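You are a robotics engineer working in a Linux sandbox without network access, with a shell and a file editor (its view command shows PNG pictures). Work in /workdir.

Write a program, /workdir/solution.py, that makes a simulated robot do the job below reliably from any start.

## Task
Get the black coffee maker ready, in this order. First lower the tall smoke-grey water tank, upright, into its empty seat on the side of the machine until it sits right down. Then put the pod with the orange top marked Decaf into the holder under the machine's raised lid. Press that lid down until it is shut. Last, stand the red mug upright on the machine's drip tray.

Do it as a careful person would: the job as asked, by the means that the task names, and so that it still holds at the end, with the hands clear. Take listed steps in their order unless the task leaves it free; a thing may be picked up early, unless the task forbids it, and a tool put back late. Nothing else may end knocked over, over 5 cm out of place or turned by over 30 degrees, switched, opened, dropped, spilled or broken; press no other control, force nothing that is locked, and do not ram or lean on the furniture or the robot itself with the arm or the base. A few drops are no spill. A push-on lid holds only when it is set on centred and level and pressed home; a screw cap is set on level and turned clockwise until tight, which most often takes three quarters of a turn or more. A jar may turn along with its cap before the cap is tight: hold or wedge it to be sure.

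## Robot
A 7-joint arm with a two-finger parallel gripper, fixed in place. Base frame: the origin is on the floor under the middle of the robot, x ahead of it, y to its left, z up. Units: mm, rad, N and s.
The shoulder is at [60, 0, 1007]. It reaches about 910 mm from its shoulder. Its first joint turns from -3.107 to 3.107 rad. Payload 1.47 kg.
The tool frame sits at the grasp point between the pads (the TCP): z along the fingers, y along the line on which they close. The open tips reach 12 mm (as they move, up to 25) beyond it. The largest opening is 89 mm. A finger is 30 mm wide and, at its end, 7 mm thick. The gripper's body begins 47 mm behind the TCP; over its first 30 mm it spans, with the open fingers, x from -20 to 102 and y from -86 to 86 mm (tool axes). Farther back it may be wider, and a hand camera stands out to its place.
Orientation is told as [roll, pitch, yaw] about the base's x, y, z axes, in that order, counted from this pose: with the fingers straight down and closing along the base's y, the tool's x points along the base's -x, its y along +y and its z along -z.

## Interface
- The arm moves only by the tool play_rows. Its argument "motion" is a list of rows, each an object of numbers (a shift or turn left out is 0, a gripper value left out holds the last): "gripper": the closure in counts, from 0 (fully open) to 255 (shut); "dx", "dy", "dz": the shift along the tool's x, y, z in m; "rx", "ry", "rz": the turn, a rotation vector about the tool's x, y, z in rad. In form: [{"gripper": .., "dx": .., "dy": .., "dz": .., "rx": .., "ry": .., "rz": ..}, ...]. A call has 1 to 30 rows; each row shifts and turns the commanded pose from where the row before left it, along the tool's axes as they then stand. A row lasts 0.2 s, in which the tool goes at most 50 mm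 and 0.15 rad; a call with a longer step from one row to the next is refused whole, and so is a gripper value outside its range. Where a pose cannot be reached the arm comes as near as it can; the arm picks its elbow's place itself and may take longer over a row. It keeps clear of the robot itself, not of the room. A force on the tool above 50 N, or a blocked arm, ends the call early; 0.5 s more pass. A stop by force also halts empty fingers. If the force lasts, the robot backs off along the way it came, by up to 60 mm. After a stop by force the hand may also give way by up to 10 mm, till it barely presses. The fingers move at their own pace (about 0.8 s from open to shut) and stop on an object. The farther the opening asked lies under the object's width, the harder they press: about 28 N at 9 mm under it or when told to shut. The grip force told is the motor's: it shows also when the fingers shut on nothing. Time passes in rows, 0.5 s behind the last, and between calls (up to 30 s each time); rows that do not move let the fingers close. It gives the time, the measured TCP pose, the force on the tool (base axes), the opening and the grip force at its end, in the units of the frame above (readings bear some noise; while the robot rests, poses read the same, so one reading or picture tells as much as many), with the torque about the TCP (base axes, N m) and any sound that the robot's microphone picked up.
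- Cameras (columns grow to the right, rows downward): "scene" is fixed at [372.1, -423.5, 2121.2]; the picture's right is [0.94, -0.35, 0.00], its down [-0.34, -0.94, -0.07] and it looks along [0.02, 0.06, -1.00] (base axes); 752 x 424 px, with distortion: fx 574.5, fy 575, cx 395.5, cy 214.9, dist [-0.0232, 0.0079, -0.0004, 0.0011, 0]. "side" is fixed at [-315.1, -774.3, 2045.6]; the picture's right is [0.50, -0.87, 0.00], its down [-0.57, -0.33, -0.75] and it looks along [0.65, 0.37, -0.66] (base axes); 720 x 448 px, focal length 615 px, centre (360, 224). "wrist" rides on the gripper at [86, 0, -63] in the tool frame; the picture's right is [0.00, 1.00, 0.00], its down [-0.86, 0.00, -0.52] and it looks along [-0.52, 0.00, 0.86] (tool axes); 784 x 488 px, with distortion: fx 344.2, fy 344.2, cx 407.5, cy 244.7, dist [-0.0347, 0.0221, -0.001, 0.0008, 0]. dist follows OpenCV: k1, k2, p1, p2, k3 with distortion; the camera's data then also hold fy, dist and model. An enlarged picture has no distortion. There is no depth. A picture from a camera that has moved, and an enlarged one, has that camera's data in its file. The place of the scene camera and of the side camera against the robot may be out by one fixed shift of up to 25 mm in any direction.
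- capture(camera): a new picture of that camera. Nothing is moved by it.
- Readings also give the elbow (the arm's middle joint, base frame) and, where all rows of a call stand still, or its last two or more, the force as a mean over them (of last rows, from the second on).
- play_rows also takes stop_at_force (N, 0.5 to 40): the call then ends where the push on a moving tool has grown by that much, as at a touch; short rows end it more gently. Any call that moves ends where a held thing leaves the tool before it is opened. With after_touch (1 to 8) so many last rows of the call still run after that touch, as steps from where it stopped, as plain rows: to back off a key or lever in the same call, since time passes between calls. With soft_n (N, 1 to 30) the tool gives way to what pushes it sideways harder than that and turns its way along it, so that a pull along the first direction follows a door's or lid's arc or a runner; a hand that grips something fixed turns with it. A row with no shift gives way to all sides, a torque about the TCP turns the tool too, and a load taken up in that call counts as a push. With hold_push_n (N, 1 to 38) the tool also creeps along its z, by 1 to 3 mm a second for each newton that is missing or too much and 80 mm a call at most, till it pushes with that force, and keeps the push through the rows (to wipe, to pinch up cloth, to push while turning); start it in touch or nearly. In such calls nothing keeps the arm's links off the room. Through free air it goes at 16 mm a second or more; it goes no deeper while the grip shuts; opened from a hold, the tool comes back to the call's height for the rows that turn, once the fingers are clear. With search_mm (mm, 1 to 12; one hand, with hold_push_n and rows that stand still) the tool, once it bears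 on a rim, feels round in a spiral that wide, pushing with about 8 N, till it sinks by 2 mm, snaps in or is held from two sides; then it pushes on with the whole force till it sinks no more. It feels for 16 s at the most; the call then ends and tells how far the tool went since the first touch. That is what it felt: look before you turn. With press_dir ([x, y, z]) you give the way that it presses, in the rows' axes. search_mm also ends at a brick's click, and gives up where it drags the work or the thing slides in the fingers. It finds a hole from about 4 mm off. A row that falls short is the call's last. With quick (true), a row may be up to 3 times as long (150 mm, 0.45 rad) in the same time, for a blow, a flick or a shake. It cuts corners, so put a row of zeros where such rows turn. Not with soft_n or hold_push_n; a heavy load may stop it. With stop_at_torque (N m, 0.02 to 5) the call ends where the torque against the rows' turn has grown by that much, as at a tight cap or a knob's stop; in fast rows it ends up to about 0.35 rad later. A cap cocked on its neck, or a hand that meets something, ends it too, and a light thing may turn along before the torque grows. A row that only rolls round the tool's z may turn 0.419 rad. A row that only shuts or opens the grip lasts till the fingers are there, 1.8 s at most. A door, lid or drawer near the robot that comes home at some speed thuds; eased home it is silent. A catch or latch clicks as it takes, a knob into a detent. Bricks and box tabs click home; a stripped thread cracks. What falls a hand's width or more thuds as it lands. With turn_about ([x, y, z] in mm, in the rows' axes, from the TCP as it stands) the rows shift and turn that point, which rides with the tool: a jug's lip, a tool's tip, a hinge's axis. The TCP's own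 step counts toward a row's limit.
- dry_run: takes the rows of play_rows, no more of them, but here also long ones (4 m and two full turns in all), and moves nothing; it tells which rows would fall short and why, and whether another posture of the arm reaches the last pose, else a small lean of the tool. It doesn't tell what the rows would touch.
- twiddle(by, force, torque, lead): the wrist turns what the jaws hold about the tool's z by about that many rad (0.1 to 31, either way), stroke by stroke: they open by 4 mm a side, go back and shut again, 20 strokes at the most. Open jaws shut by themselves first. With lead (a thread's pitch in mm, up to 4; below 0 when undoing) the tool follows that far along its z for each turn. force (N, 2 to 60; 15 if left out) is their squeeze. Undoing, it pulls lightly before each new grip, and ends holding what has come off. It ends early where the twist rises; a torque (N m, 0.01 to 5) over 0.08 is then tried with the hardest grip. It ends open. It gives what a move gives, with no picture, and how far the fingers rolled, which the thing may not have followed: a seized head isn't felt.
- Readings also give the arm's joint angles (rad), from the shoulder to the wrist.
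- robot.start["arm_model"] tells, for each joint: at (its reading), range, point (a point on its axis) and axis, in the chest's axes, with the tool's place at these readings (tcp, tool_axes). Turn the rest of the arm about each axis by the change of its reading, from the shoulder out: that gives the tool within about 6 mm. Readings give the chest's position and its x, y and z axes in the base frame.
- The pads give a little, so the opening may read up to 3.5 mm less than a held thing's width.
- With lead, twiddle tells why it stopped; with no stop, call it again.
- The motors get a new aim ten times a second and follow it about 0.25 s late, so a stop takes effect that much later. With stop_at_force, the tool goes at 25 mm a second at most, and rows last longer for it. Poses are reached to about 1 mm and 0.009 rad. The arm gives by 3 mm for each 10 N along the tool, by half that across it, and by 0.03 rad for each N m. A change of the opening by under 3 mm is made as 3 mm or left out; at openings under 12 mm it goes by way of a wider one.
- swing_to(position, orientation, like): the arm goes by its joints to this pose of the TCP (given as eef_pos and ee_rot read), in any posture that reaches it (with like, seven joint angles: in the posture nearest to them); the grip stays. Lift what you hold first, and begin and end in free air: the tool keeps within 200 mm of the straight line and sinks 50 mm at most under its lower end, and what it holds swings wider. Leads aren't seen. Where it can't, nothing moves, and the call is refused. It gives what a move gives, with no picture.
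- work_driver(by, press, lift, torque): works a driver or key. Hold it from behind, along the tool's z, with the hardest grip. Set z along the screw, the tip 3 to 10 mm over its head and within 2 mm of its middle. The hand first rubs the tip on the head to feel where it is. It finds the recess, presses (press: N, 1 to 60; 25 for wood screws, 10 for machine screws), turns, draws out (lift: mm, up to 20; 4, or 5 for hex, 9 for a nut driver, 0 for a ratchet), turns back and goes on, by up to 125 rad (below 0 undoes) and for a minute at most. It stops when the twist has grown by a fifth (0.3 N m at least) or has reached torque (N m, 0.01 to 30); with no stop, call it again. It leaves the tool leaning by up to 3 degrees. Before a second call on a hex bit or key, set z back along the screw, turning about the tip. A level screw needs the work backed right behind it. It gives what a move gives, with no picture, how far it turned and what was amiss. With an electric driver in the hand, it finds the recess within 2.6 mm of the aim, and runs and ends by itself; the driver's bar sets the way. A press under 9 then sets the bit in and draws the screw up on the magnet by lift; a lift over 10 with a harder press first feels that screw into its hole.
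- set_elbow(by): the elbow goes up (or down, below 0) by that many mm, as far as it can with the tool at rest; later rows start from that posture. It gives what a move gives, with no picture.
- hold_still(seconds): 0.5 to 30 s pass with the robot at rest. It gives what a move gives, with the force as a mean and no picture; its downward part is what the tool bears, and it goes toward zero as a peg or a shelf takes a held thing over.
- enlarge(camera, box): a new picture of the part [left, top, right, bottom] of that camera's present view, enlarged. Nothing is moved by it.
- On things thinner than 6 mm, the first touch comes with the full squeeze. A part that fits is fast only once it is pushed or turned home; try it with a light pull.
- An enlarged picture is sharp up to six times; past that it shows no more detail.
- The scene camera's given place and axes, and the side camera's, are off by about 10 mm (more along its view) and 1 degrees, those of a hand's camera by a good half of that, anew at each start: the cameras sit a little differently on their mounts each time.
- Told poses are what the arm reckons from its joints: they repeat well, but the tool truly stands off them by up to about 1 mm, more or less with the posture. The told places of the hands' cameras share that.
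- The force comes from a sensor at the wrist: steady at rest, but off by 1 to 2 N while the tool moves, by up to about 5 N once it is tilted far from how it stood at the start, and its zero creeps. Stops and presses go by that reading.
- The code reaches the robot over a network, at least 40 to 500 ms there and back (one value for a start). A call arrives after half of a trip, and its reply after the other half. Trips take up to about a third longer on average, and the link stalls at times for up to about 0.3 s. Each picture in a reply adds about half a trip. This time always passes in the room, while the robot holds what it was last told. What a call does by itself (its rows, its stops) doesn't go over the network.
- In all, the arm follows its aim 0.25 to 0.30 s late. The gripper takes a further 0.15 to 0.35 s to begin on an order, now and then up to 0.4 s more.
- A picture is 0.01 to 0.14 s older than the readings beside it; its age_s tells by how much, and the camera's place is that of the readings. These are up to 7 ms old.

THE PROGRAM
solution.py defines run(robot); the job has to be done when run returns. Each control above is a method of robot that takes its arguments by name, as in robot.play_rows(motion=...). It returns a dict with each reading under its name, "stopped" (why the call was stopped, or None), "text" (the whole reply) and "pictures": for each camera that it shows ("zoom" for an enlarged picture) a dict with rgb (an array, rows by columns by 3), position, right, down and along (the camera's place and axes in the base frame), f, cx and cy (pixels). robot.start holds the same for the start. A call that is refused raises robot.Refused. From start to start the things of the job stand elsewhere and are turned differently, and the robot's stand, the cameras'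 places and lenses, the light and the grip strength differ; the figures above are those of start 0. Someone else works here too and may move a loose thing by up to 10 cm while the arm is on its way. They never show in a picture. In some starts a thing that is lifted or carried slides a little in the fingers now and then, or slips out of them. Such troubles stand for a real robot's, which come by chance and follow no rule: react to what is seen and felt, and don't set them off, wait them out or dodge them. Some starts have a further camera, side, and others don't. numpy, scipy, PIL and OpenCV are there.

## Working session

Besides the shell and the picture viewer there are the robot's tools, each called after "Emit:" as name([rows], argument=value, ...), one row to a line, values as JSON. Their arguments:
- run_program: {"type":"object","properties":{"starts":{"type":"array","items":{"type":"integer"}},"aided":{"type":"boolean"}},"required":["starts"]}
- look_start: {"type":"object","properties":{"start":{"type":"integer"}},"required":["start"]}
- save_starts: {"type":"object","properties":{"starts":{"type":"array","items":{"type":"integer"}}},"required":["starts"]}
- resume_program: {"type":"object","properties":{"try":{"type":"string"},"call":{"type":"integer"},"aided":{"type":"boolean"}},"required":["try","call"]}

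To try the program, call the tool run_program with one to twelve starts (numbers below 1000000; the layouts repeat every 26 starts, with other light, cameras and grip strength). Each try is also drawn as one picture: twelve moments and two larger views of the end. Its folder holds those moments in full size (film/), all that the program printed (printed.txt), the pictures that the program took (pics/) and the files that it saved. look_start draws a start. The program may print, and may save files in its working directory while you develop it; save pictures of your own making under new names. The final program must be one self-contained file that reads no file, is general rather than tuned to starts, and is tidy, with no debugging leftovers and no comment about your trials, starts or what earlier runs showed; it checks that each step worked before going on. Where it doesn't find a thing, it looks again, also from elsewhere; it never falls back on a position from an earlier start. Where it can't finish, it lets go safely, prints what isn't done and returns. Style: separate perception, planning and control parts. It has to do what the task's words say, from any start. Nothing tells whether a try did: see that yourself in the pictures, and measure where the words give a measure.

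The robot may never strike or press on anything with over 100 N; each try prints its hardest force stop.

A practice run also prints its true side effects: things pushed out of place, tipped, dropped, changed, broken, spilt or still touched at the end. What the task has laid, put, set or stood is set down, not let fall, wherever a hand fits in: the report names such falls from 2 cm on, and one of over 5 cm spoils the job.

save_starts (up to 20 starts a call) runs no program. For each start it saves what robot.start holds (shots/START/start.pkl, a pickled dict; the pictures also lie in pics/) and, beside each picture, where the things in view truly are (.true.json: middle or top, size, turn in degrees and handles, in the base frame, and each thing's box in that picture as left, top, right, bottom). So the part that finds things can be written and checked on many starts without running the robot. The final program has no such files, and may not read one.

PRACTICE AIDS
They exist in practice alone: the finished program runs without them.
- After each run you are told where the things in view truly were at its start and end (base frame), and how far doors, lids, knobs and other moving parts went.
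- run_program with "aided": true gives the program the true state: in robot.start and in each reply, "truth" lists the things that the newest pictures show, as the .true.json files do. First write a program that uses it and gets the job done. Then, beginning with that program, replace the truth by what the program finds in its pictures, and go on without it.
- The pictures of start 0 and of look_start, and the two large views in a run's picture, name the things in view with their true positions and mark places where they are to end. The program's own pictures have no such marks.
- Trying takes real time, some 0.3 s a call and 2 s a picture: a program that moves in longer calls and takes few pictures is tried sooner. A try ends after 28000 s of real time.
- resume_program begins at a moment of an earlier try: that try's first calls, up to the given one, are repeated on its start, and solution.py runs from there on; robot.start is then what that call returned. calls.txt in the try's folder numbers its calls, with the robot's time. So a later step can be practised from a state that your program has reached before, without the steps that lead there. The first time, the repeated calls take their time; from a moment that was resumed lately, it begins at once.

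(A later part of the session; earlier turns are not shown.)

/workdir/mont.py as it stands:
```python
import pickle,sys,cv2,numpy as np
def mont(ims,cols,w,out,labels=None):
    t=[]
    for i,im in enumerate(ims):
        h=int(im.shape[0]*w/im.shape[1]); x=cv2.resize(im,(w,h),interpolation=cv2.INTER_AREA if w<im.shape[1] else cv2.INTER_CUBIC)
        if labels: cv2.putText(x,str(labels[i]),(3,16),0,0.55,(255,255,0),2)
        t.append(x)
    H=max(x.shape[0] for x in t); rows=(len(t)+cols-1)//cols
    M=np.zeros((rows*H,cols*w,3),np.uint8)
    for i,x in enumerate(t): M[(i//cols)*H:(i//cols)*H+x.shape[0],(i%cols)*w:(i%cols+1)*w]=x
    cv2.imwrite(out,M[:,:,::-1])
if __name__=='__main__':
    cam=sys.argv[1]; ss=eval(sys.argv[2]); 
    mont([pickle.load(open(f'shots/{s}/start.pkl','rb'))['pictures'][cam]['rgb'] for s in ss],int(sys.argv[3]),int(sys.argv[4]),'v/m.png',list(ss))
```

View /workdir/v/m.png

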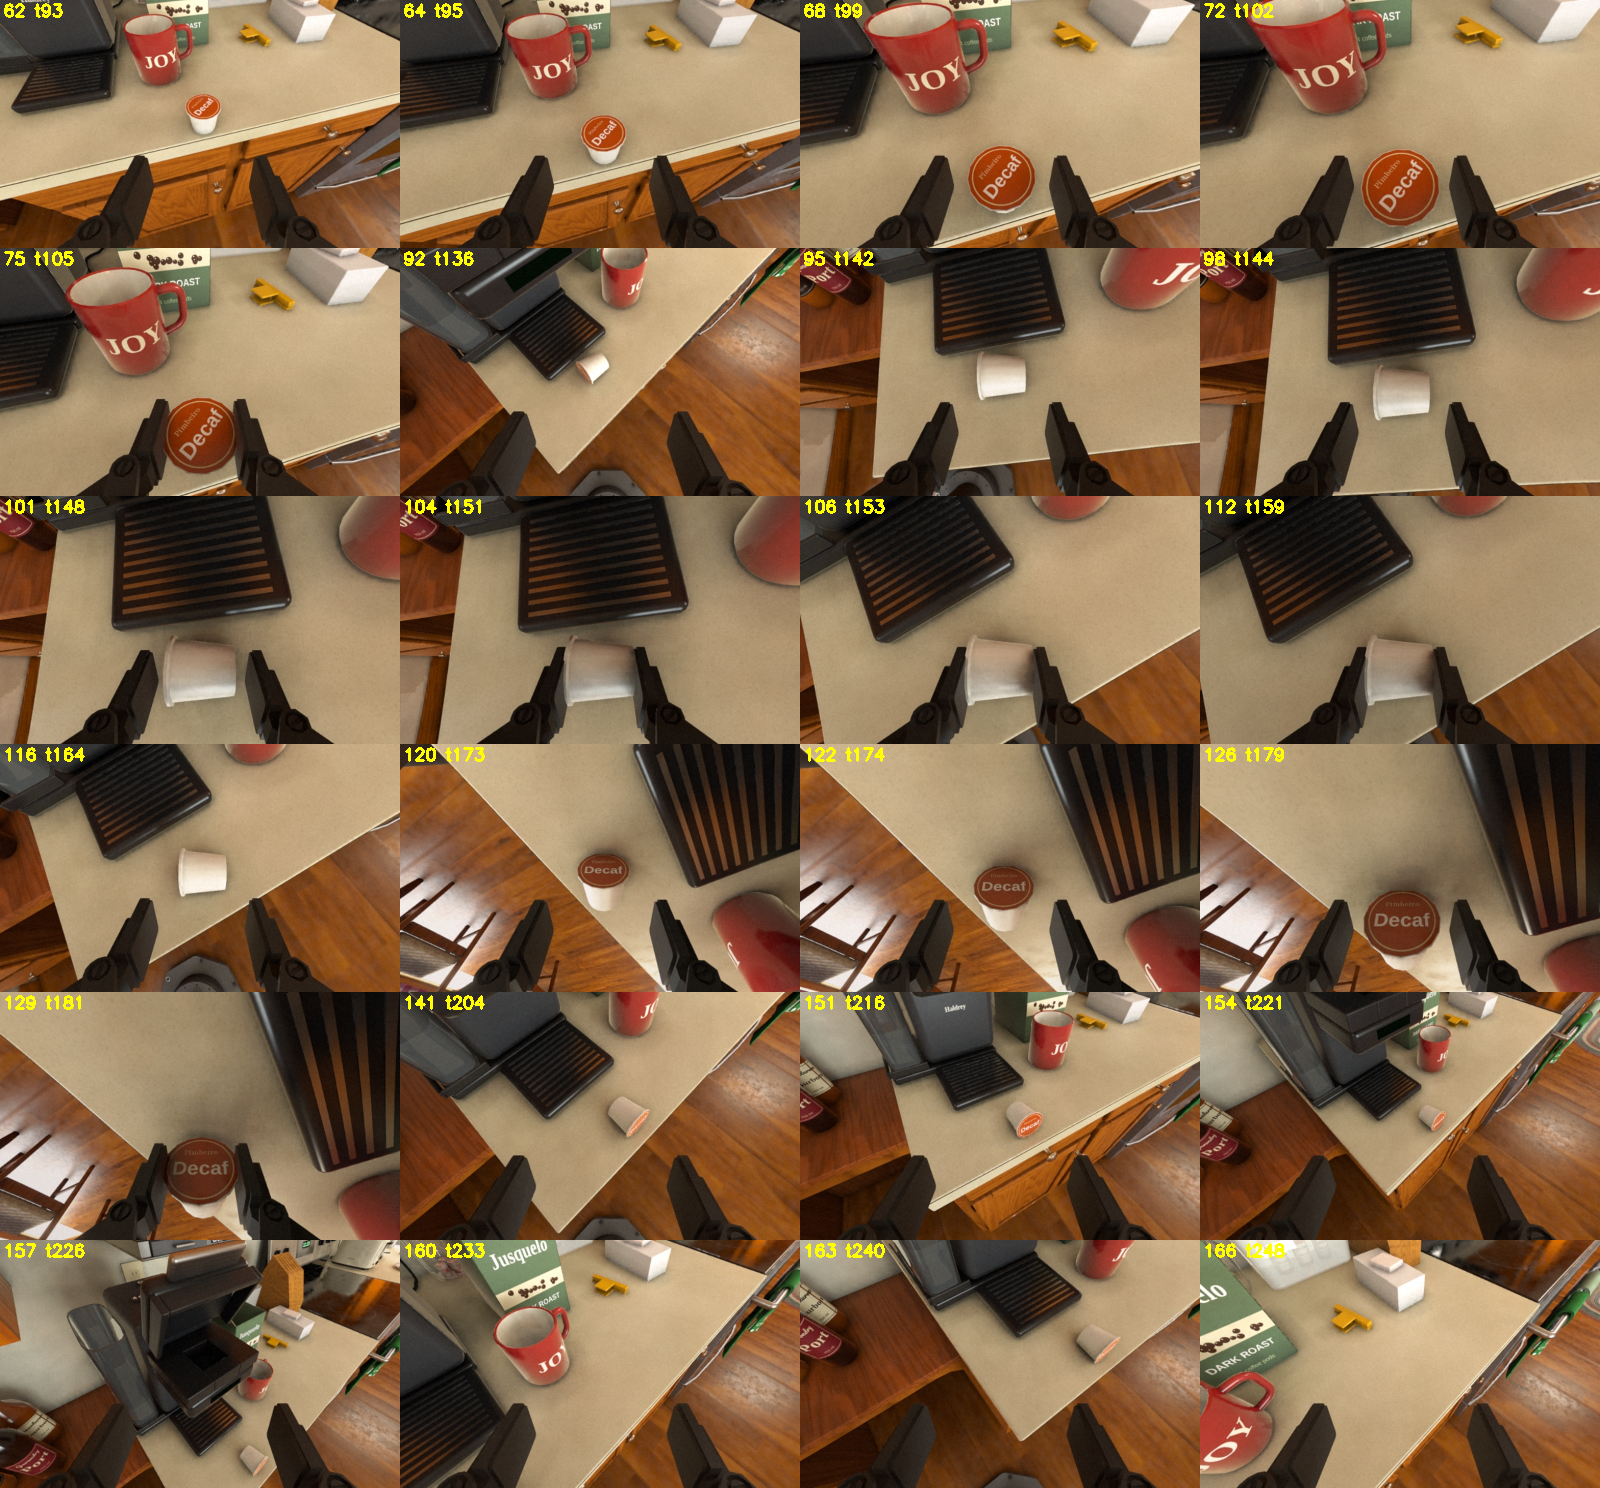

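```bash
cd /workdir && sed -n 330,520p src/c_percept.py; sed -n 545,603p src/c_percept.py
```

```text
def cup_edges(eye, step):
    """The outline of the pod's whole tapering cup."""
    foot, top = (level_edges((radius, radius), 2, z, step) for radius, z in ((POD_FOOT, 0), (POD_TOP, POD_HEIGHT)))
    facing = ((eye - top.points) * (top.outward - (0, 0, np.tan(np.radians(POD_TAPER))))).sum(1) > 0
    near = ((eye - foot.points) * (foot.outward - (0, 0, np.tan(np.radians(POD_TAPER))))).sum(1) > 0
    grazed = foot[near != np.roll(near, 1)]
    grazed.along = unit(grazed.outward * (POD_TOP - POD_RIM - POD_FOOT) + (0, 0, POD_HEIGHT))
    sides = [replace(grazed, points=grazed.points + up * grazed.along) for up in np.arange(1, POD_HEIGHT - 4, step)]
    edges = joined([top[facing != (eye[2] > POD_HEIGHT)], foot[near != (eye[2] < 0)], *sides])
    return replace(edges, outward=unit(edges.points - (0, 0, POD_HEIGHT / 2)))


def mug_edges(eye, step):
    """The red body's outline, and where its rim meets the white inside."""
    far, _, _, sides = vessel_edges((MUG_RADIUS, MUG_RADIUS), 2, MUG_HEIGHT, eye, step)
    return joined([far, sides, level_edges((MUG_INSIDE, MUG_INSIDE), 2, MUG_HEIGHT, step, True)])


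@dataclass(frozen=True)
class Looks:
    """How a thing shows in pictures: its shade, probes and yaws to scan for it with, its edges as seen from
    an eye, the shares of these that have to show where it is expected and elsewhere, and the play that it
    has in the fingers (turns and shifts)."""
    shade: str
    probes: list
    yaws: np.ndarray
    least_score: float
    edges: callable
    shares: tuple
    play: tuple


LOOKS = {
    "tank": Looks("grey", [("grey", 0.4, grid((-25, 0, 25), span(-68, 68, 34), (z,))) for z in (15, 90, 165)]
                  + [("grey edge", weight, oval(TANK_HALF + out, TANK_POWER, TANK_HEIGHT, 36)[0])
                     for weight, out in ((3.0, -2), (-1.0, 12))],
                  span(-90, 85, 5), 0.2, tank_edges, (0.35, 0.55), ((3, 1, 1), (1, 5, 5))),
    "pod": Looks("orange", [("orange", 1.0, np.r_[ring(9, POD_HEIGHT, 8), ring(16, POD_HEIGHT, 14)]),
                            ("orange", -1.0, ring(29, POD_HEIGHT, 20))],
                 np.zeros(1), 0.3, pod_edges, (0.4, 0.6), ((5, 5, 0), (3, 3, 4))),
    "lying pod": Looks("white or orange", [("white or orange", 1.0, np.r_[ring(6, 20, 6), ring(14, 20, 12)]),
                                           ("white", -1.0, ring(42, 20, 24))],
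                       np.zeros(1), 0.45, cup_edges, (0.35, 0.6), None),
    "mug": Looks("red", [("red", 1.0, ring(MUG_RADIUS - 1.5, MUG_HEIGHT, 40)), ("red", -1.0, ring(29, MUG_HEIGHT, 20))],
                 np.zeros(1), 0.2, mug_edges, (0.3, 0.36), ((3, 3, 0), (3, 3, 4))),
}


def looks_of(thing, pose):
    return LOOKS["lying pod" if is_lying(thing, pose) else thing.name]


def thing_outlines(thing, pose, views, others, values):
    """A thing's outlines in these views. The unknowns are its turn and shift off a pose, about its top."""
    looks, outlines = looks_of(thing, pose), []
    for view in views:
        def frame(values, camera=inverse(view.pose)):
            return camera @ nudged(thing, pose, values)

        eye = inverse(frame(values))[:3, 3]
        edges = looks.edges(eye, 4 * np.linalg.norm(eye - (0, 0, thing.height)) / view.matrix[0, 0])
        covered = hidden(others + view.fingers, view.eye, apply(nudged(thing, pose, values), edges.points))
        outlines.append(Outline(view, edges[~covered], looks.shade, frame))
    return outlines


def nudged(thing, pose, values):
    return pose @ shift(z=thing.height) @ twist(values) @ shift(z=-thing.height)


def fit_thing(thing, guess, views, others, degrees, mm):
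    """A thing's pose, off the guess by about these turns and shifts in its own axes; the share of its outline
    that is then seen, and the number of points on that."""
    def outlines(values):
        return thing_outlines(thing, guess, views, others, values)

    spread = np.r_[np.radians(degrees), mm]
    top = apply(guess, (0, 0, thing.height))
    reach = np.ceil(2.5 * max(mm) * max(view.matrix[0, 0] / np.linalg.norm(view.eye - top) for view in views))
    values = seek(outlines, np.zeros(6), spread, np.clip(reach, 8, 60))
    values = seek(outlines, values, spread / 4, np.clip(reach // 4, 4, 15))
    values, share, count = fit(outlines, values, 0, spread, (4, 3))
    return nudged(thing, guess, values), share, count


def shows_white_cup(pose, view):
    """Tells whether the cup of a pod at this pose mostly shows white."""
    points = apply(pose, np.concatenate([ring(11, z, 10) for z in (6, 16, 26)]))
    return view.evidence("white", points[None]).mean() > 0.12


def handle_yaw(pose, views, others, before):
    """The yaw at which a mug's handle shows red beside its body or else may be hidden, and whether that is sure:
    because it shows, or because it is hidden where it was before."""
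    yaws = span(-180, 178, 2)
    bend = np.radians(span(15, 165, 7.5))
    handle = np.c_[MUG_RADIUS + 30 * np.sin(bend), 0 * bend, np.mean(HANDLE_Z) + 27 * np.cos(bend)]
    points = np.array([apply(stand(*pose[:3, 3], yaw), handle) for yaw in yaws])
    evidence = np.hstack([view.evidence("red", points) * ~hidden(others + view.fingers, view.eye, points)
                          * (line_gaps(view.eye, points, pose, MUG_HEIGHT) > MUG_RADIUS + 3) for view in views])
    blurs = [np.exp(-0.5 * (wrap(yaws - yaws[:, None]) / width) ** 2) for width in (3, 20)]
    sharp, wide = (evidence.sum(1) / (np.abs(evidence).sum(1) + 5) @ blur / blur.sum(0) for blur in blurs)
    if sharp.max() > 0.15:
        return yaws[sharp.argmax()], True
    if before is not None and sharp[np.abs(wrap(yaws - yaw_of(before))).argmin()] > -0.2:
        return yaw_of(before), True
    return yaws[wide.argmax()], False


def line_gaps(eye, points, pose, height):
    """How near lines from an eye through points come to the upright axis of a pose, between its foot and a height."""
    eye, points = apply(inverse(pose), eye), apply(inverse(pose), points)
    ways = points - eye
    nearest = -(ways[..., :2] @ eye[:2]) / (ways[..., :2] ** 2).sum(-1)
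    levels = np.sort([(z - eye[2]) / ways[..., 2] for z in (0, height)], axis=0)
    return np.linalg.norm(eye[:2] + ways[..., :2] * np.clip(nearest, *levels)[..., None], axis=-1)


class Sight:
    """Takes the pictures, and keeps what they show of the machine and the things in the world."""

    def __init__(self, robot, hand, world):
        self.robot, self.hand, self.world = robot, hand, world
        self.cameras = {"wrist": Camera(0.4, 3, 8), "scene": Camera(1, 15, 25), "side": Camera(1, 15, 25)}
        self.newest, self.brightest = None, 0

    def picture(self, camera):
        return self.robot.capture(camera=camera)["pictures"][camera]

    def above(self):
        return View(self.picture("scene"), self.cameras["scene"])

    def wrist(self):
        self.newest = self.picture("wrist")
        return self.hand_view(self.newest)

    def hand_view(self, picture):
        return View(picture, self.cameras["wrist"], inverse(self.hand.base) @ self.hand.tool, self.hand.width)

    # The machine

    def machine_roughly(self):
        """The robot's base in the machine's frame, as a fixed camera sees it."""
        for name in ("scene", "side", "scene"):
            if name not in self.robot.start["pictures"]:
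                continue
            view = View(self.picture(name), self.cameras[name])
            room = span(-900, 900, 10)
            pose, score = next(scan(view.evidence, MACHINE_PROBES, room, room, span(0, 355, 5)))
            if score > 0.5:
                view.camera.base = inverse(pose)
                self.register([view], (12, 12, 3, 0), 20)
                for camera in self.cameras.values():
                    camera.base = view.camera.base
                return view.camera.base
        raise Failed("the coffee maker is nowhere to be seen")

    def machine_closely(self, views):
        """The robot's base as these pictures from the hand show it, or None. The open fingers, which stay dark in
        all of them, tell how the camera sits."""
        camera = self.cameras["wrist"]
        self.brightest = np.maximum(self.brightest, self.newest["rgb"])
        fingers = self.hand_view(dict(self.newest, rgb=self.brightest))
        camera.error = np.zeros(6)
        for spread, reach in [(camera.spread * (0, 0, 0, 1.3, 1.3, 1.3), 45), (camera.spread / 3, 12)]:
            camera.error = seek(lambda values: finger_outlines(fingers, values), camera.error, spread, reach)
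        share = self.register(views, (25, 25, 2.5, 5), 60, fingers)
        if share > 0.42:
            return camera.base
        camera.base = self.hand.base
        return None

    def register(self, views, doubt, reach, fingers=None):
        """Fits a camera's place and the lid's angle to the machine's outline, and gives the share of it that is seen.
        The doubt is that of the base's shift and turn and of the lid."""
        camera, things = views[0].camera, self.world.things()

        def outlines(values):
            return [part for view in views for part in machine_outlines(view, things, values)]

        values = likely = np.r_[camera.error, 0, 0, 0, self.world.lid]
        values = seek(outlines, values, np.r_[np.zeros(6), doubt], reach)
        values = seek(outlines, values, np.r_[np.zeros(6), doubt] / 4, reach / 4)
        values, share, _ = fit(lambda values: outlines(values) + (finger_outlines(fingers, values) if fingers else []),
                               values, np.r_[np.zeros(9), likely[9]], np.r_[camera.spread, 30, 30, 3, doubt[3]], (6, 3))
        camera.error, self.world.lid = values[:6], values[9]
        camera.base = stand(values[6], values[7], 0, values[8]) @ camera.base
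        return share

                end_on = min(abs(unit(view.eye - guess[:3, 3]) @ guess[:3, 2]) for view in views)
                degrees, mm = (0, 9 * ramp(end_on, 0.85, 0.6), 0), (6, 1, 5)
        pose, share, count = fit_thing(thing, guess, views, self.blinds(thing), degrees, mm)
        enough = share >= looks_of(thing, guess).shares[0 if expected else 1] and count >= 10
        if is_lying(thing, guess) and not expected:
            enough = enough and any(shows_white_cup(pose, view) for view in views)
        return (pose, share * count) if enough else (None, 0)

    def measure(self, thing, guess, views):
        return self.fitted(thing, guess, views, True)[0]

    def spots(self, thing, looks, view, most):
        """The likeliest upright poses on each surface at which a view shows something like this and there is room.
        Parts of a surface that are seen too flatly are left out."""
        blinds, fixed = self.blinds(thing) + view.fingers, without(MACHINE + KITCHEN, "counter")
        for xs, ys, z in SURFACES:
            def evidence(shade, points):
                steep = np.linalg.norm(points[..., :2] - view.eye[:2], axis=-1) < 2.5 * (view.eye[2] - z)
                points = points + (0, 0, z)
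                return view.evidence(shade, points) * (steep & ~hidden(blinds, view.eye, points))

            places = itertools.islice(scan(evidence, looks.probes, span(*xs, 4), span(*ys, 4), looks.yaws), 12)
            yield from [raised(pose, z) for pose, score in places if score > looks.least_score and
                        room_round(placed(raised(pose, z + 10)[None], balls(thing.skin, 0)), fixed)[0] > -8][:most]

    def find(self, thing, views):
        """Seeks a thing at its home, on the counter and on the tray; the pod, if it stands nowhere, on its side too."""
        fits = [self.fitted(thing, guess, [view], False)
                for view in views for guess in [*self.spots(thing, LOOKS[thing.name], view, 12), thing.home]]
        if thing is POD and all(pose is None for pose, _ in fits):
            fits += [self.fitted(POD, lying(*spot[:3, 3], heading), [view], False) for view in views
                     for spot in self.spots(POD, LOOKS["lying pod"], view, 2) for heading in range(0, 360, 20)]
        return max(fits, key=lambda entry: entry[1])[0]

    def keep(self, thing, pose, views):
        """Puts a pose into the world. False if the views leave it open where the mug's handle is."""
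        sure = True
        if thing is MUG:
            yaw, sure = handle_yaw(pose, views, self.blinds(MUG), self.world.poses.get(MUG.name))
            pose = pose @ turn("z", yaw - yaw_of(pose))
        self.world.poses[thing.name] = pose
        return sure

    def update_from_above(self, things):
        """Takes from the ceiling camera the poses of those things that were unknown or have been moved."""
        view = self.above()
        for thing in things:
            pose, known = self.find(thing, [view]), self.world.poses.get(thing.name)
            if pose is not None and rests_away_from_home(thing, pose) and (known is None or gap(known, pose)[0] > 25):
                self.keep(thing, pose, [view])

    def update(self, thing, views):
        """Measures a thing in pictures from the hand's camera, or seeks it there. False if they don't show it."""
        known = self.world.poses.get(thing.name)
        pose = None if known is None else self.fitted(thing, known, views, False)[0]
        if pose is None:
            pose = self.find(thing, views)
        return pose is not None and self.keep(thing, pose, views)
```

```bash
cd /workdir && sed -n 1,200p src/c_percept.py
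```

```text
# ======================================================================================================
# Perception
# ======================================================================================================

COUNTER_COLOUR = np.float32([200, 182, 145])


def ramp(values, zero, one):
    return np.clip((values - zero) / (one - zero), 0, 1)


def hue_saturation_value(rgb):
    hue, saturation, value = cv2.split(cv2.cvtColor(rgb, cv2.COLOR_RGB2HSV))
    return wrap(hue), saturation, value


def balanced(rgb):
    """The picture with the colour cast and brightness taken out that show on the counter."""
    hue, saturation, value = hue_saturation_value(cv2.blur(rgb, (5, 5)))
    beige = (hue > 28) & (hue < 75) & (saturation > 0.12) & (saturation < 0.42) & (value > 110) & (value < 245)
    if beige.mean() < 0.03:
        return rgb
    lit = beige & (value > np.median(value[beige]))
    return rgb * np.clip(COUNTER_COLOUR / np.median(rgb[lit], axis=0), 0.8, 1.3)


def shades(rgb):
    """For each pixel, how much it looks like each kind of surface, from 0 to 1."""
    rgb = cv2.GaussianBlur(rgb, (0, 0), 0.7)
    (red, green, blue), (hue, saturation, value) = cv2.split(rgb), hue_saturation_value(rgb)
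    chroma = saturation * value
    grey = ramp(value, 28, 45) * ramp(value, 165, 135) * ramp(chroma, 48, 28)
    orange = ramp(np.abs(hue - 19), 10, 6) * ramp(saturation, 0.5, 0.7) * ramp(value, 60, 90)
    white = ramp(saturation, 0.22, 0.15) * ramp(value, 95, 125)
    redder_than_counter = ramp(np.abs(hue - 22), 14, 10) * ramp(value, 70, 100)
    contrast = cv2.morphologyEx(rgb, cv2.MORPH_GRADIENT, np.ones((5, 5))).max(2)
    return {
        "black": ramp(value, 95, 60) * ramp(chroma, 45, 28),
        "beige": ramp(value, 80, 120) * ramp(saturation, 0.5, 0.4) * ramp(saturation, 0.1, 0.18),
        "grey": grey,
        "grey edge": ramp(contrast, 10, 35) * cv2.dilate(grey, np.ones((5, 5))),
        "orange": orange,
        "white": white,
        "white or orange": np.maximum(white, redder_than_counter),
        "red": ramp(red - green - 1.7 * np.abs(green - blue), 0, 35),
    }


class Camera:
    """What is known of a camera: the robot's base as it sees it, and how it sits against its told place
    (a small turn in rad and a shift, in its own axes), which may be off by about the spread."""

    def __init__(self, degrees, across, along):
        self.base = np.eye(4)
        self.error = np.zeros(6)
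        self.spread = np.r_[np.radians([degrees] * 3), across, across, along]


class View:
    """A picture without distortion. For the hand's camera, the tool's pose in the robot's frame goes with it."""

    def __init__(self, picture, camera, tool=None, opening=None):
        self.matrix = np.array([[picture["f"], 0, picture["cx"] - 0.5],
                                [0, picture.get("fy", picture["f"]), picture["cy"] - 0.5], [0, 0, 1]])
        lens = np.array(picture.get("dist", np.zeros(5)), float)
        self.rgb = balanced(cv2.undistort(np.float32(picture["rgb"]), self.matrix, lens))
        self.shades = shades(self.rgb)
        self.told = shift(*picture["position"])
        axes = np.transpose([picture["right"], picture["down"], picture["along"]])
        self.told[:3, :3] = Rotation.from_matrix(axes).as_matrix()
        self.camera, self.tool, self.opening = camera, tool, opening

    @property
    def pose(self):
        return self.camera.base @ self.told @ twist(self.camera.error)

    @property
    def eye(self):
        return self.pose[:3, 3]

    @property
    def fingers(self):
        if self.tool is None:
            return []
        return [part.grown(1).moved(self.camera.base @ self.tool) for part in finger_solids(self.opening)]

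    def project(self, points):
        """The pixels for points in the camera's frame; those behind it land outside the picture."""
        pixels = points @ self.matrix.T
        return np.where(pixels[..., 2:] > 30, pixels[..., :2] / np.maximum(pixels[..., 2:], 30), -1e4)

    def shows(self, pixels, border=4):
        return ((pixels > border) & (pixels < np.subtract(self.rgb.shape[1::-1], border + 1))).all(-1)

    def evidence(self, shade, points):
        """From 1 where points of the machine's frame show this shade to -1 where they don't; 0 out of view."""
        pixels = self.project(apply(inverse(self.pose), points))
        return (2 * sampled(self.shades[shade], pixels) - 1) * self.shows(pixels)


def sampled(image, pixels):
    return cv2.remap(image, np.float32(pixels), None, cv2.INTER_LINEAR, borderMode=cv2.BORDER_REPLICATE)


@dataclass
class Edges:
    """Points on a shape's outline, with the direction along the outline and the one out of the shape."""
    points: np.ndarray
    along: np.ndarray
    outward: np.ndarray

    def __getitem__(self, chosen):
        return Edges(self.points[chosen], self.along[chosen], self.outward[chosen])

    def moved(self, pose):
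        return Edges(apply(pose, self.points), self.along @ pose[:3, :3].T, self.outward @ pose[:3, :3].T)


def joined(parts):
    return Edges(*(np.concatenate([np.empty((0, 3))] + [getattr(part, name) for part in parts])
                   for name in ("points", "along", "outward")))


def flanks(half, radius, eye):
    """Where lines from an eye in the plane graze a rectangle with rounded corners, and the normals there."""
    corners = grid((1, -1), (1, -1)) * np.subtract(half, radius)
    if np.hypot(*np.maximum(np.abs(eye) - corners[0], 0)) < radius + 1:
        return
    ways = (corners - eye) @ (1, 1j)
    for side in (1, -1):
        grazing = ways * np.exp(side * 1j * np.arcsin(radius / np.abs(ways)))
        best = np.argmax(side * np.angle(grazing / -(eye @ (1, 1j))))
        normal = side * 1j * grazing[best] / abs(grazing[best])
        yield corners[best] + radius * np.array([normal.real, normal.imag]), (normal.real, normal.imag)


def straight_edges(solid, eye, axis, trim, step):
    """The parts of a rounded box's outline that run along one of its axes."""
    across = [(axis + 1) % 3, (axis + 2) % 3]
    length = solid.half[axis] - trim
    spots = np.linspace(-length, length, int(2 * length / step) + 1) if length > step / 2 else np.zeros(1)
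    parts = []
    for point, normal in flanks(solid.half[across], solid.radius, apply(inverse(solid.pose), eye)[across]):
        part = Edges(*np.zeros((3, len(spots), 3)))
        part.points[:, axis], part.points[:, across] = spots, point
        part.along[:, axis], part.outward[:, across] = 1, normal
        parts.append(part)
    return joined(parts).moved(solid.pose)


def hidden(solids, eye, points, beyond=1.0):
    """Tells for each point whether a solid covers it or, looking that many times as far, lies behind it."""
    points = eye + (points - eye) * beyond
    return np.any([np.zeros(points.shape[:-1], bool)] + [solid.hides(eye, points) for solid in solids], axis=0)


def silhouette(solids, others, eye, step):
    """The part of their outline that rounded boxes show against anything but each other and the others."""
    parts = []
    for solid in solids:
        edges = joined([straight_edges(solid, eye, axis, solid.radius + 1.5, step) for axis in range(3)])
        rest = [other for other in solids + others if other is not solid]
        parts.append(edges[~hidden(rest, eye, edges.points + 0.4 * step * edges.outward, beyond=3)])
    return joined(parts)


@dataclass
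class Outline:
    """Edges that a view should show, with this shade on their inner side. For any values of the unknowns,
    frame gives the pose of the edges' frame in the camera's."""
    view: View
    edges: Edges
    shade: str
    frame: callable

    def pixels(self, values, aside=0.0):
        return self.view.project(apply(self.frame(values), self.edges.points + aside))

    def probe(self, values, spread, offsets):
        """For each point in the picture: the strength of an edge at each offset (pixels) across the outline,
        and how far the point goes that way for each unknown's spread."""
        pixels = self.pixels(values)
        along = unit(self.pixels(values, self.edges.along) - pixels)
        across = along[:, ::-1] * (1, -1)
        across *= np.sign(((self.pixels(values, self.edges.outward) - pixels) * across).sum(1, keepdims=True))
        slopes = np.transpose([((self.pixels(values + 0.01 * step) - pixels) * across).sum(1) / 0.01
                               for step in np.diag(spread)])
        seen = self.view.shows(pixels)
        if not seen.any():
            return np.empty((0, len(offsets))), slopes[seen]
        spots = (pixels[:, None] + offsets[:, None] * across[:, None])[seen]

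        def strip(image, out):
            return np.mean([sampled(image, spots + (out * across + side * along)[seen, None]) for side in (-1, 1)], 0)

        step = np.linalg.norm(strip(self.view.rgb, 1) - strip(self.view.rgb, -1), axis=2)
        peak = (step >= np.roll(step, 1, 1)) & (step > np.roll(step, -1, 1)) & self.view.shows(spots)
        shade = self.view.shades[self.shade]
        contrast = ramp(step / (30 + strip(self.view.rgb, 0).mean(2)), 0.04, 0.2)
        return peak * contrast * strip(shade, -2) * (1 - 0.7 * strip(shade, 2.5)), slopes[seen]
```

```bash
cd /workdir && ls -t *.py | head -40 | tr '\n' ' '; grep -l "lying" *.py | tr '\n' ' '; cat runs/042_start180/pics/$(ls runs/042_start180/pics | grep wrist.json | tail -1); cat dev.py; cat mv.py
```

```text
final_run042.py solution.py fstub.py x.py r13.py r14.py probe.py pv.py devlid.py r12.py r11.py final_run039.py r10.py r7.py r6.py q2.py r9.py r8.py q7.py q1.py r5.py dev.py r4.py q6.py r3.py r2.py q5.py r1.py q4.py fake.py exp1.py mv.py q3.py p12.py t7.py ov3.py p11.py p10.py p9.py p8.py final_run039.py final_run042.py q1.py q3.py q5.py q7.py r1.py r10.py r2.py r9.py solution.py x.py {"position": [304.9, -672.6, 1168.0], "right": [-0.7088, -0.7054, -0.002], "down": [-0.584, 0.5883, -0.5594], "along": [0.3959, -0.3953, -0.8289], "f": 344.2, "cx": 407.5, "cy": 244.7, "fy": 344.2, "dist": [-0.0347, 0.0221, -0.001, 0.0008, 0], "model": "radial", "age_s": 0.019}def dip_of(vector): return float(np.degrees(np.arctan2(-vector[2], np.hypot(vector[0], vector[1]))))
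import pickle as _pk,time as _time
np.set_printoptions(precision=1,suppress=True,linewidth=200)
META=[];TR={};DEV={}
def _see(r):
    if 'truth' not in r: return
    if 'true' not in DEV:
        t=[t for t in r['truth'] if t['name'] in('drip tray','pod holder')][0];DEV['true']=inverse(stand(*t['top'][:2],0,t['yaw']))
    for t in r['truth']:
        n={'water tank':'tank','coffee pod':'pod','mug':'mug'}.get(t['name'])
        if n:
            P=DEV['true']@stand(*t['centre'],t['yaw'])@shift(-18*(n=='mug'),0,-dict(tank=125,pod=21.5,mug=48)[n])
            if n=='pod' and P[1,3]>100 and P[0,3]>150: continue
            TR[n]=P;TR[n+'_tilt']=t['tilt']
        if t['name']=='pod lid': TR['lid']=t['now']
def _picture(s,cam):
    if not META: _see(s.robot.start)
    r=s.robot.capture(camera=cam);_see(r);p=dict(r['pictures'][cam]);p.pop('rgb')
    f=_sys._getframe(2);tag=f.f_code.co_name
    META.append(dict(p,cam=cam,tag=tag,tool=inverse(s.hand.base)@s.hand.tool,true=DEV.get('true'),base=s.hand.base,err=s.cameras['wrist'].error,w=s.hand.width,T=dict(TR),W=dict(s.world.poses),lid=s.world.lid,t=s.hand.reading['t'],q=s.hand.joints));_pk.dump(META,open('meta.pkl','wb'))
    return r['pictures'][cam]
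Sight.picture=_picture
def _off(s,thing,P,tag,lim):
    if P is None: print(f"  t{s.hand.reading['t']} pic{len(META)-1} {tag} {thing.name} None");return
    if thing.name in TR:
        T=TR[thing.name];d=(P-T)[:3,3]
        if np.linalg.norm(d)>lim or TR[thing.name+'_tilt']>2 or thing is MUG and abs(wrap(yaw_of(P)-yaw_of(T)))>10: print(f"  t{s.hand.reading['t']} pic{len(META)-1} {tag} {thing.name} error",d,f'yaw {wrap(yaw_of(P)-yaw_of(T),360 if thing is MUG else 180):.0f} tilt {tilt_of(P):.1f} true',TR[thing.name+'_tilt'])
_me=Sight.measure
def _measure(s,thing,guess,views):
    P=_me(s,thing,guess,views);_off(s,thing,P,_sys._getframe(1).f_code.co_name,4);return P
Sight.measure=_measure
_ih=Sight.in_hand
def _in_hand(s,thing,guess):
    P=_ih(s,thing,guess)
    if P is not None:
        _off(s,thing,P,'in_hand',4.5)
        if sum(gap(P,guess))>4: print(f"  t{s.hand.reading['t']} pic{len(META)-1} slid {thing.name}",(P-guess)[:3,3],round(gap(P,guess)[1],1),'at',P[:3,3])
    elif thing is TANK: _off(s,thing,P,'in_hand',4)
    return P
Sight.in_hand=_in_hand
_up=Sight.update
def _update(s,thing,views):
    ok=_up(s,thing,views);_off(s,thing,s.world.poses[thing.name] if ok else None,'update',5);return ok
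Sight.update=_update
_lr=Job.look_round
def _look_round(s):
    _lr(s)
    if 'true' in DEV: D=s.hand.base@inverse(DEV['true']);print('base error',D[:2,3],round(yaw_of(D),2),'t',s.hand.reading['t'])
Job.look_round=_look_round
import sys as _sys
_tr=Planner.transfer
def _transfer(s,thing,now):
    b=_tr(s,thing,now)
    if b: g=b.route[0]@b.grasp.tool;print(f'{b.thing.name}:{"" if b.final else "*"}{b.grasp.kind} c{b.cost:.0f} h{heading_of(g[:,2]):.0f} d{dip_of(g[:,2]):.0f}',b.route[0][:3,3])
    return b
Planner.transfer=_transfer
_sw=Control.swing
def _swing(s,j,t):
    ok=_sw(s,j,t)
    if not ok or np.abs(s.joints-j).max()>.35 or s.stopped: print('  swing off',j.round(2).tolist(),s.joints.round(2).tolist(),s.stopped)
    return ok
Control.swing=_swing
_pl=Control.play
def _play(s,poses,**o):
    ok=_pl(s,poses,**o)
    if (not ok and 'as much as was asked' not in s.stopped) or s.reading.get('heard','click')!='click': print('  t',s.reading['t'],'STOP',s.stopped,s.reading.get('heard'),s.tool[:3,3],s.width,s.force)
    return ok
Control.play=_play
_ch=Job.check_hold
def _check_hold(s,plan):
    if plan.thing is POD and not 14<s.hand.reading['grasp_force']<23 and DEV.get('sq') is not plan: DEV['sq']=plan;print('  squeeze',s.hand.reading['grasp_force'],s.hand.width)
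    _ch(s,plan)
Job.check_hold=_check_hold
_run=run
class _R:
    def __init__(s,r): s._r=r
    def __getattr__(s,k):
        f=getattr(s._r,k)
        if k in('start','Refused'): return f
        def g(**kw):
            try: return f(**kw)
            except s._r.Refused as e: print('  REFUSED',k,str(e)[:300],{a:np.round(b,2).tolist() for a,b in kw.items() if a in('position','orientation')});raise
        return g
def run(robot): _run(_R(robot))
import pickle,glob,json,sys,cv2,numpy as np
from mont import mont
def load(run):
    d=glob.glob(f'/workdir/runs/{run}')[0];M=pickle.load(open(d+'/meta.pkl','rb'))
    files=sorted(f for f in glob.glob(d+'/pics/*.png') if not f.split('/')[-1].startswith('000'))
    files=files[len(files)-len(M):]
    for m,f in zip(M,files): m['file']=f
    return M
def rgb(m): return cv2.imread(m['file'])[:,:,::-1].copy()
if __name__=='__main__':
    M=load(sys.argv[1]);idx=eval(sys.argv[2]) if len(sys.argv)>2 else range(len(M))
    mont([rgb(M[i]) for i in idx],int(sys.argv[3]) if len(sys.argv)>3 else 6,int(sys.argv[4]) if len(sys.argv)>4 else 300,'v/m.png',[f"{i} {M[i]['tag'][:7]} t{M[i]['t']:.0f}" for i in idx])
```

```bash
cd /workdir && sed -i 's/^    _ch(s,plan)$/    return _ch(s,plan)/' dev.py && for f in r1.py r9.py r10.py r13.py; do echo "== $f"; cat $f; done; sed -n 200,329p src/c_percept.py
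```

```text
== r1.py
import ds,mv,numpy as np,replay
np.set_printoptions(precision=2,suppress=True,linewidth=200)
S=ds.module()
M,h,w,s=replay.setup(S,'032_start117')
for i in (26,27):
    m=M[i];h.m=m;h.base=m['base'];s.cameras['wrist'].base=m['base'];s.cameras['wrist'].error=m['err'];w.poses=dict(m['W']);w.lid=m['lid']
    v=s.wrist()
    print(i,w.poses.get('pod',np.eye(4))[:3,3])
    blinds=s.blinds(S.POD)+v.fingers
    def ev(shade,p):
        p=p+(0,0,S.COUNTER_Z);return v.evidence(shade,p)*~S.hidden(blinds,v.eye,p)
    L=S.LOOKS['lying pod']
    import itertools
    for p,sc in itertools.islice(S.scan(ev,L.probes,S.span(*S.COUNTER_X,4),S.span(S.COUNTER_Y[0],120,4),L.yaws),4): print('  spot',p[:2,3],round(sc,2))
    print(' spots',[p[:2,3] for p in s.spots(S.POD,L,v)])
    for sp in s.spots(S.POD,L,v)[:1]:
        for hd in range(0,360,20):
            p,sh,c=S.fit_thing(S.POD,S.lying(*sp[:2,3],hd),[v],s.blinds(S.POD),(0,9,0),(6,0,5))
            if sh>.4: print('   ',hd,S.apply(p,(0,0,22)),round(S.heading_of(p[:,2])),round(sh,2),c)
    import cv2;cv2.imwrite(f'v/sh{i}.png',np.hstack([v.rgb[:,:,::-1].clip(0,255),np.dstack([v.shades['white or orange']*255]*3)]))
== r9.py
import ds,mv,numpy as np,replay,sys,cv2
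from mont import mont
np.set_printoptions(precision=1,suppress=True,linewidth=200)
S=ds.module()
M,h,w,s=replay.setup(S,sys.argv[1]);h.m=M[0];s.machine_roughly()
ims=[];lab=[]
true=S.lying(7,-44,935,-27)
for i in eval(sys.argv[2]):
    m=M[i];h.m=m;h.base=m['base'];w.poses=dict(m['W']);w.lid=m['lid']
    s.cameras['wrist'].base=m['base'];s.cameras['wrist'].error=m['err'];v=s.wrist()
    g=m['W']['pod'];p=s.measure(S.POD,g,[v])
    im=np.uint8(np.clip(v.rgb,0,255)).copy();im=cv2.resize(im,None,fx=2,fy=2)
    for pose,col in((true,(0,255,0)),(p,(255,0,255))):
        if pose is None: continue
        for o in S.thing_outlines(S.POD,pose,[v],s.blinds(S.POD),np.zeros(6)):
            for x,y in o.pixels(np.zeros(6)): cv2.circle(im,(int(2*x+.5),int(2*y+.5)),1,col,-1)
    c=v.project(S.apply(S.inverse(v.pose),S.apply(true,(0,0,22))))*2
    x,y=int(np.clip(c[0]-200,0,im.shape[1]-400)),int(np.clip(c[1]-200,0,im.shape[0]-400))
    ims.append(im[y:y+400,x:x+400]);lab.append(str(i))
    print(i,None if p is None else (S.apply(p,(0,0,22)),round(S.heading_of(p[:,2]))))
mont(ims,len(ims),330,'v/m.png',lab)
== r10.py
import ds,mv,numpy as np,replay,sys,cv2
np.set_printoptions(precision=1,suppress=True,linewidth=200)
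S=ds.module()
M,h,w,s=replay.setup(S,'037_start141');h.m=M[0];s.machine_roughly()
for i in (8,9,14):
    m=M[i];h.m=m;h.base=m['base'];w.poses=dict(m['W']);w.lid=m['lid']
    s.cameras['wrist'].base=m['base'];s.cameras['wrist'].error=m['err'];v=s.wrist()
    g=S.lying(7,-44,935,-27)
    p,sh,c=S.fit_thing(S.POD,g,[v],s.blinds(S.POD),(0,9,0),(6,1,5))
    print(i,v.eye,sh,c,'ratio',np.linalg.norm(v.eye[:2]-(7,-44))/(v.eye[2]-935))
    pts=S.apply(p,S.grid((-8,-4,0,4,8),(14,),S.span(6,30,4)))[None]
    px=v.project(S.apply(S.inverse(v.pose),pts));print(S.sampled(v.rgb,px)[0,::4].round().tolist(),v.evidence('white',pts).mean())
    print([q[:3,3] for q in s.spots(S.POD,S.LOOKS['lying pod'],v,2)])
== r13.py
import ds,mv,numpy as np,replay,sys,glob,os,collections
np.set_printoptions(precision=0,suppress=True,linewidth=200)
S=ds.module();low=collections.defaultdict(list);n=collections.Counter()
for d in sorted(glob.glob('runs/03[56]*')+glob.glob('runs/041*'))[int(sys.argv[1])::2]:
    M,h,w,s=replay.setup(S,os.path.basename(d))
    for i,m in enumerate(M):
        if m['tag']!='in_hand': continue
        h.m=m;h.base=m['base'];w.poses=dict(m['W']);w.lid=m['lid'];s.cameras['wrist'].base=m['base'];s.cameras['wrist'].error=m['err']
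        if M[i-1]['tag']!='in_hand':
            t0=m['base']@M[i-1]['tool'];thing=min((t for t in S.THINGS if t.name in w.poses),key=lambda t:t.at(w.poses[t.name])[0].distance(t0[:3,3]));g=S.inverse(w.poses[thing.name])@t0;k=0
        k+=1
        if thing is S.MUG or m['w']<1.2 or thing is S.POD and m['w']<39: continue
        guess=h.tool@S.inverse(g);v=s.wrist();bl=s.blinds(thing);top=thing.skin[thing.skin[:,2]==thing.height]
        if S.hidden(bl,v.eye,S.apply(guess,top)).mean()>0.2: n['hidden']+=1;continue
        deg,mm=np.array(S.LOOKS[thing.name].play)
        fits=[(S.fit_thing(thing,guess,[v],bl,deg*a,mm*b),f) for a,b,f in[(.1,.2,1.1),(.1,1,1.06),(1,1,1)]]
        (p,sh,c),_=max(fits,key=lambda e:e[0][2]*e[1]);n['seen']+=1
        low[thing.name].append((round(sh,2),c,d[-3:],i,k,round(guess[1,3])))
        if sh>=.3 and c>=40: g=S.inverse(p)@h.tool
print(n)
for k,v in low.items(): print(k,len(v),sorted(v)[:4],'min count',min(x[1] for x in v))
        return peak * contrast * strip(shade, -2) * (1 - 0.7 * strip(shade, 2.5)), slopes[seen]


def probed(outlines, values, spread, reach):
    """Offsets up to the reach (pixels), and what Outline.probe gives for all the outlines together."""
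    offsets = span(-reach, reach, 0.5)
    probes = [part.probe(values, spread, offsets) for part in outlines(values) if len(part.edges.points)]
    return offsets, *map(np.concatenate, zip((np.empty((0, len(offsets))), np.empty((0, len(values)))), *probes))


def seek(outlines, values, spread, reach):
    """Tries many values of the unknowns, scattered by about the spread, for those at which the most of the
    outlines lies on edges. outlines(values) gives the outlines."""
    offsets, strengths, slopes = probed(outlines, values, spread, reach)
    if not len(slopes):
        return values
    rng, moves = np.random.default_rng(0), np.zeros((1, len(values)))
    for scale in (1, 0.3, 0.1):
        blur = max(scale * reach / 14, 0.8)
        table = np.minimum(strengths @ np.exp(-0.5 * ((offsets - offsets[:, None]) / blur) ** 2), 1)
        table[:, [0, -1]] = 0
        moves = np.r_[moves, moves[rng.integers(len(moves), size=2500)] + rng.normal(0, scale, (2500, len(values)))]
        columns = np.clip(2 * (moves @ slopes.T + reach) + 0.5, 0, len(offsets) - 1).astype(int)
        scores = table[np.arange(len(table)), columns].mean(1) - 0.004 * (moves ** 2).sum(1)
        moves = moves[np.argsort(-scores)[:12]]
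    return values + moves[0] * spread


def fit(outlines, values, likely, spread, reaches):
    """The nearby values of the unknowns at which the outlines lie best on edges, the share of their points that
    then do, and the number of these. The unknowns are off the likely values by about the spread. Edges are
    sought in rounds, each with its reach (pixels)."""
    for reach in reaches:
        offsets, strengths, slopes = probed(outlines, values, spread, reach)
        move, drift = np.zeros(len(values)), (values - likely) / spread.clip(1e-6)
        for blur in np.geomspace(reach / 2, 0.8, 10):
            pulls = strengths * np.exp(-0.5 * ((offsets - (slopes @ move)[:, None]) / blur) ** 2)
            found = pulls.sum(1)
            weights = found / (found + 0.2) / (1 + blur) ** 2
            targets = pulls @ offsets / np.maximum(found, 1e-9)
            weighted = slopes.T * weights
            move = np.linalg.solve(weighted @ slopes + np.eye(len(move)), weighted @ targets - drift)
        values = values + move * spread
    count = int((found > 0.15).sum())
    return values, count / max(len(found), 1), count


def scan(evidence, probes, xs, ys, yaws):
    """Upright poses on a grid, those first at which the probes agree best with a picture, and how well (at most 1).
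    A probe is (shade, weight, points on one level); evidence(shade, points) tells what the picture shows."""
    step = xs[1] - xs[0]
    pad = int(max(np.hypot(*points[:, :2].T).max() for _, _, points in probes) / step) + 2
    x, y = np.meshgrid(*(axis[0] + step * np.arange(-pad, len(axis) + pad) for axis in (xs, ys)), indexing="ij")
    scores = np.zeros((len(yaws), len(xs), len(ys)), np.float32)
    for shade, weight, points in probes:
        layer = np.float32(evidence(shade, np.dstack([x, y, np.full(x.shape, points[0, 2])])) * weight / len(points))
        for score, yaw in zip(scores, yaws):
            for i, j in np.round(apply(turn("z", yaw), points)[:, :2] / step).astype(int) + pad:
                score += layer[i:i + len(xs), j:j + len(ys)]
    while True:
        k, i, j = np.unravel_index(scores.argmax(), scores.shape)
        yield stand(xs[i], ys[j], 0, yaws[k]), scores.max() / sum(abs(weight) for _, weight, _ in probes)
        scores[:, np.hypot(xs[:, None] - xs[i], ys - ys[j]) < 25] = -np.inf


def span(low, high, step):
    return np.arange(low, high + step / 2, step, dtype=float)


MACHINE_PROBES = [
    ("black", 1.0, grid(span(-66, 66, 33), span(-56, 56, 28), (925,))),
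    ("black", 0.5, grid(span(-150, 60, 42), span(75, 235, 40), (925,))),
    ("black", 1.0, grid(span(-66, 66, 33), span(-48, 48, 32), (1145,))),
    ("black", 1.0, grid(span(-66, 66, 33), span(80, 230, 30), (1195,))),
    ("beige", 1.0, np.r_[grid((90, 115), span(-100, 50, 25), (COUNTER_Z,)),
                         grid(span(-60, 60, 20), (-80, -105), (COUNTER_Z,))]),
    ("beige", 1.0, grid(span(-50, 450, 50), (-180, -140), (COUNTER_Z,))),
    ("beige", -1.0, np.r_[grid(span(-150, 450, 50), (-225,), (COUNTER_Z,)),
                          grid((-180,), span(-180, 180, 40), (COUNTER_Z,))]),
]


def machine_outlines(view, others, values):
    """The outlines of the machine and of its lid. The unknowns are the camera's error, a shift and turn of
    the robot's base, and the lid's angle."""
    def frame(values):
        return inverse(stand(values[6], values[7], 0, values[8]) @ view.camera.base @ view.told @ twist(values[:6]))

    eye, lid = inverse(frame(values))[:3, 3], lid_solids(values[9])
    step = np.linalg.norm(eye - LID_HINGE[:3, 3]) / 80
    body, cover = (edges[~hidden(others + view.fingers, eye, edges.points)]
                   for edges in (silhouette(MACHINE, lid, eye, step), silhouette(lid, MACHINE, eye, step)))
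    return [Outline(view, body, "black", frame),
            Outline(view, cover.moved(inverse(lid_pose(values[9]))), "black",
                    lambda values: frame(values) @ lid_pose(values[9]))]


def finger_outlines(view, values):
    """The outline of the fingertips. The first six unknowns are the camera's error."""
    def frame(values):
        return inverse(view.told @ twist(values[:6])) @ view.tool

    parts = finger_solids(view.opening)
    edges = silhouette(without(parts, "root"), [], inverse(frame(values))[:3, 3], 1.0)
    x, _, z = edges.points.T
    return [Outline(view, edges[z > np.where(x > 0, -3, -20)], "black", frame)]


def level_edges(half, power, z, step, inner=False):
    points, normals = oval(half, power, z, int(np.pi * np.sum(half) / step) + 8)
    return Edges(points, np.cross((0, 0, 1), normals), -normals if inner else normals)


def vessel_edges(half, power, height, eye, step):
    """For an upright vessel: its rim's far side and near side, the near side of its foot, and its two flanks."""
    rim, foot = (level_edges(half, power, z, step) for z in (height, 0))
    near = ((eye - rim.points) * rim.outward).sum(1) > 0
    grazed = foot[near != np.roll(near, 1)]
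    grazed.along = np.cross(grazed.outward, grazed.along)
    sides = joined([grazed.moved(shift(z=z)) for z in np.arange(10, height - 10, 2 * step)])
    return rim[~near], rim[near], foot[near], sides


def tank_edges(eye, step):
    far, near, foot, sides = vessel_edges(TANK_HALF, TANK_POWER, TANK_HEIGHT, eye, step)
    return joined([far, near[::2], foot[::2], sides, level_edges(TANK_INSIDE, TANK_POWER, TANK_HEIGHT, 2 * step, True)])


def pod_edges(eye, step):
    return level_edges((POD_TOP, POD_TOP), 2, POD_HEIGHT, step)
```

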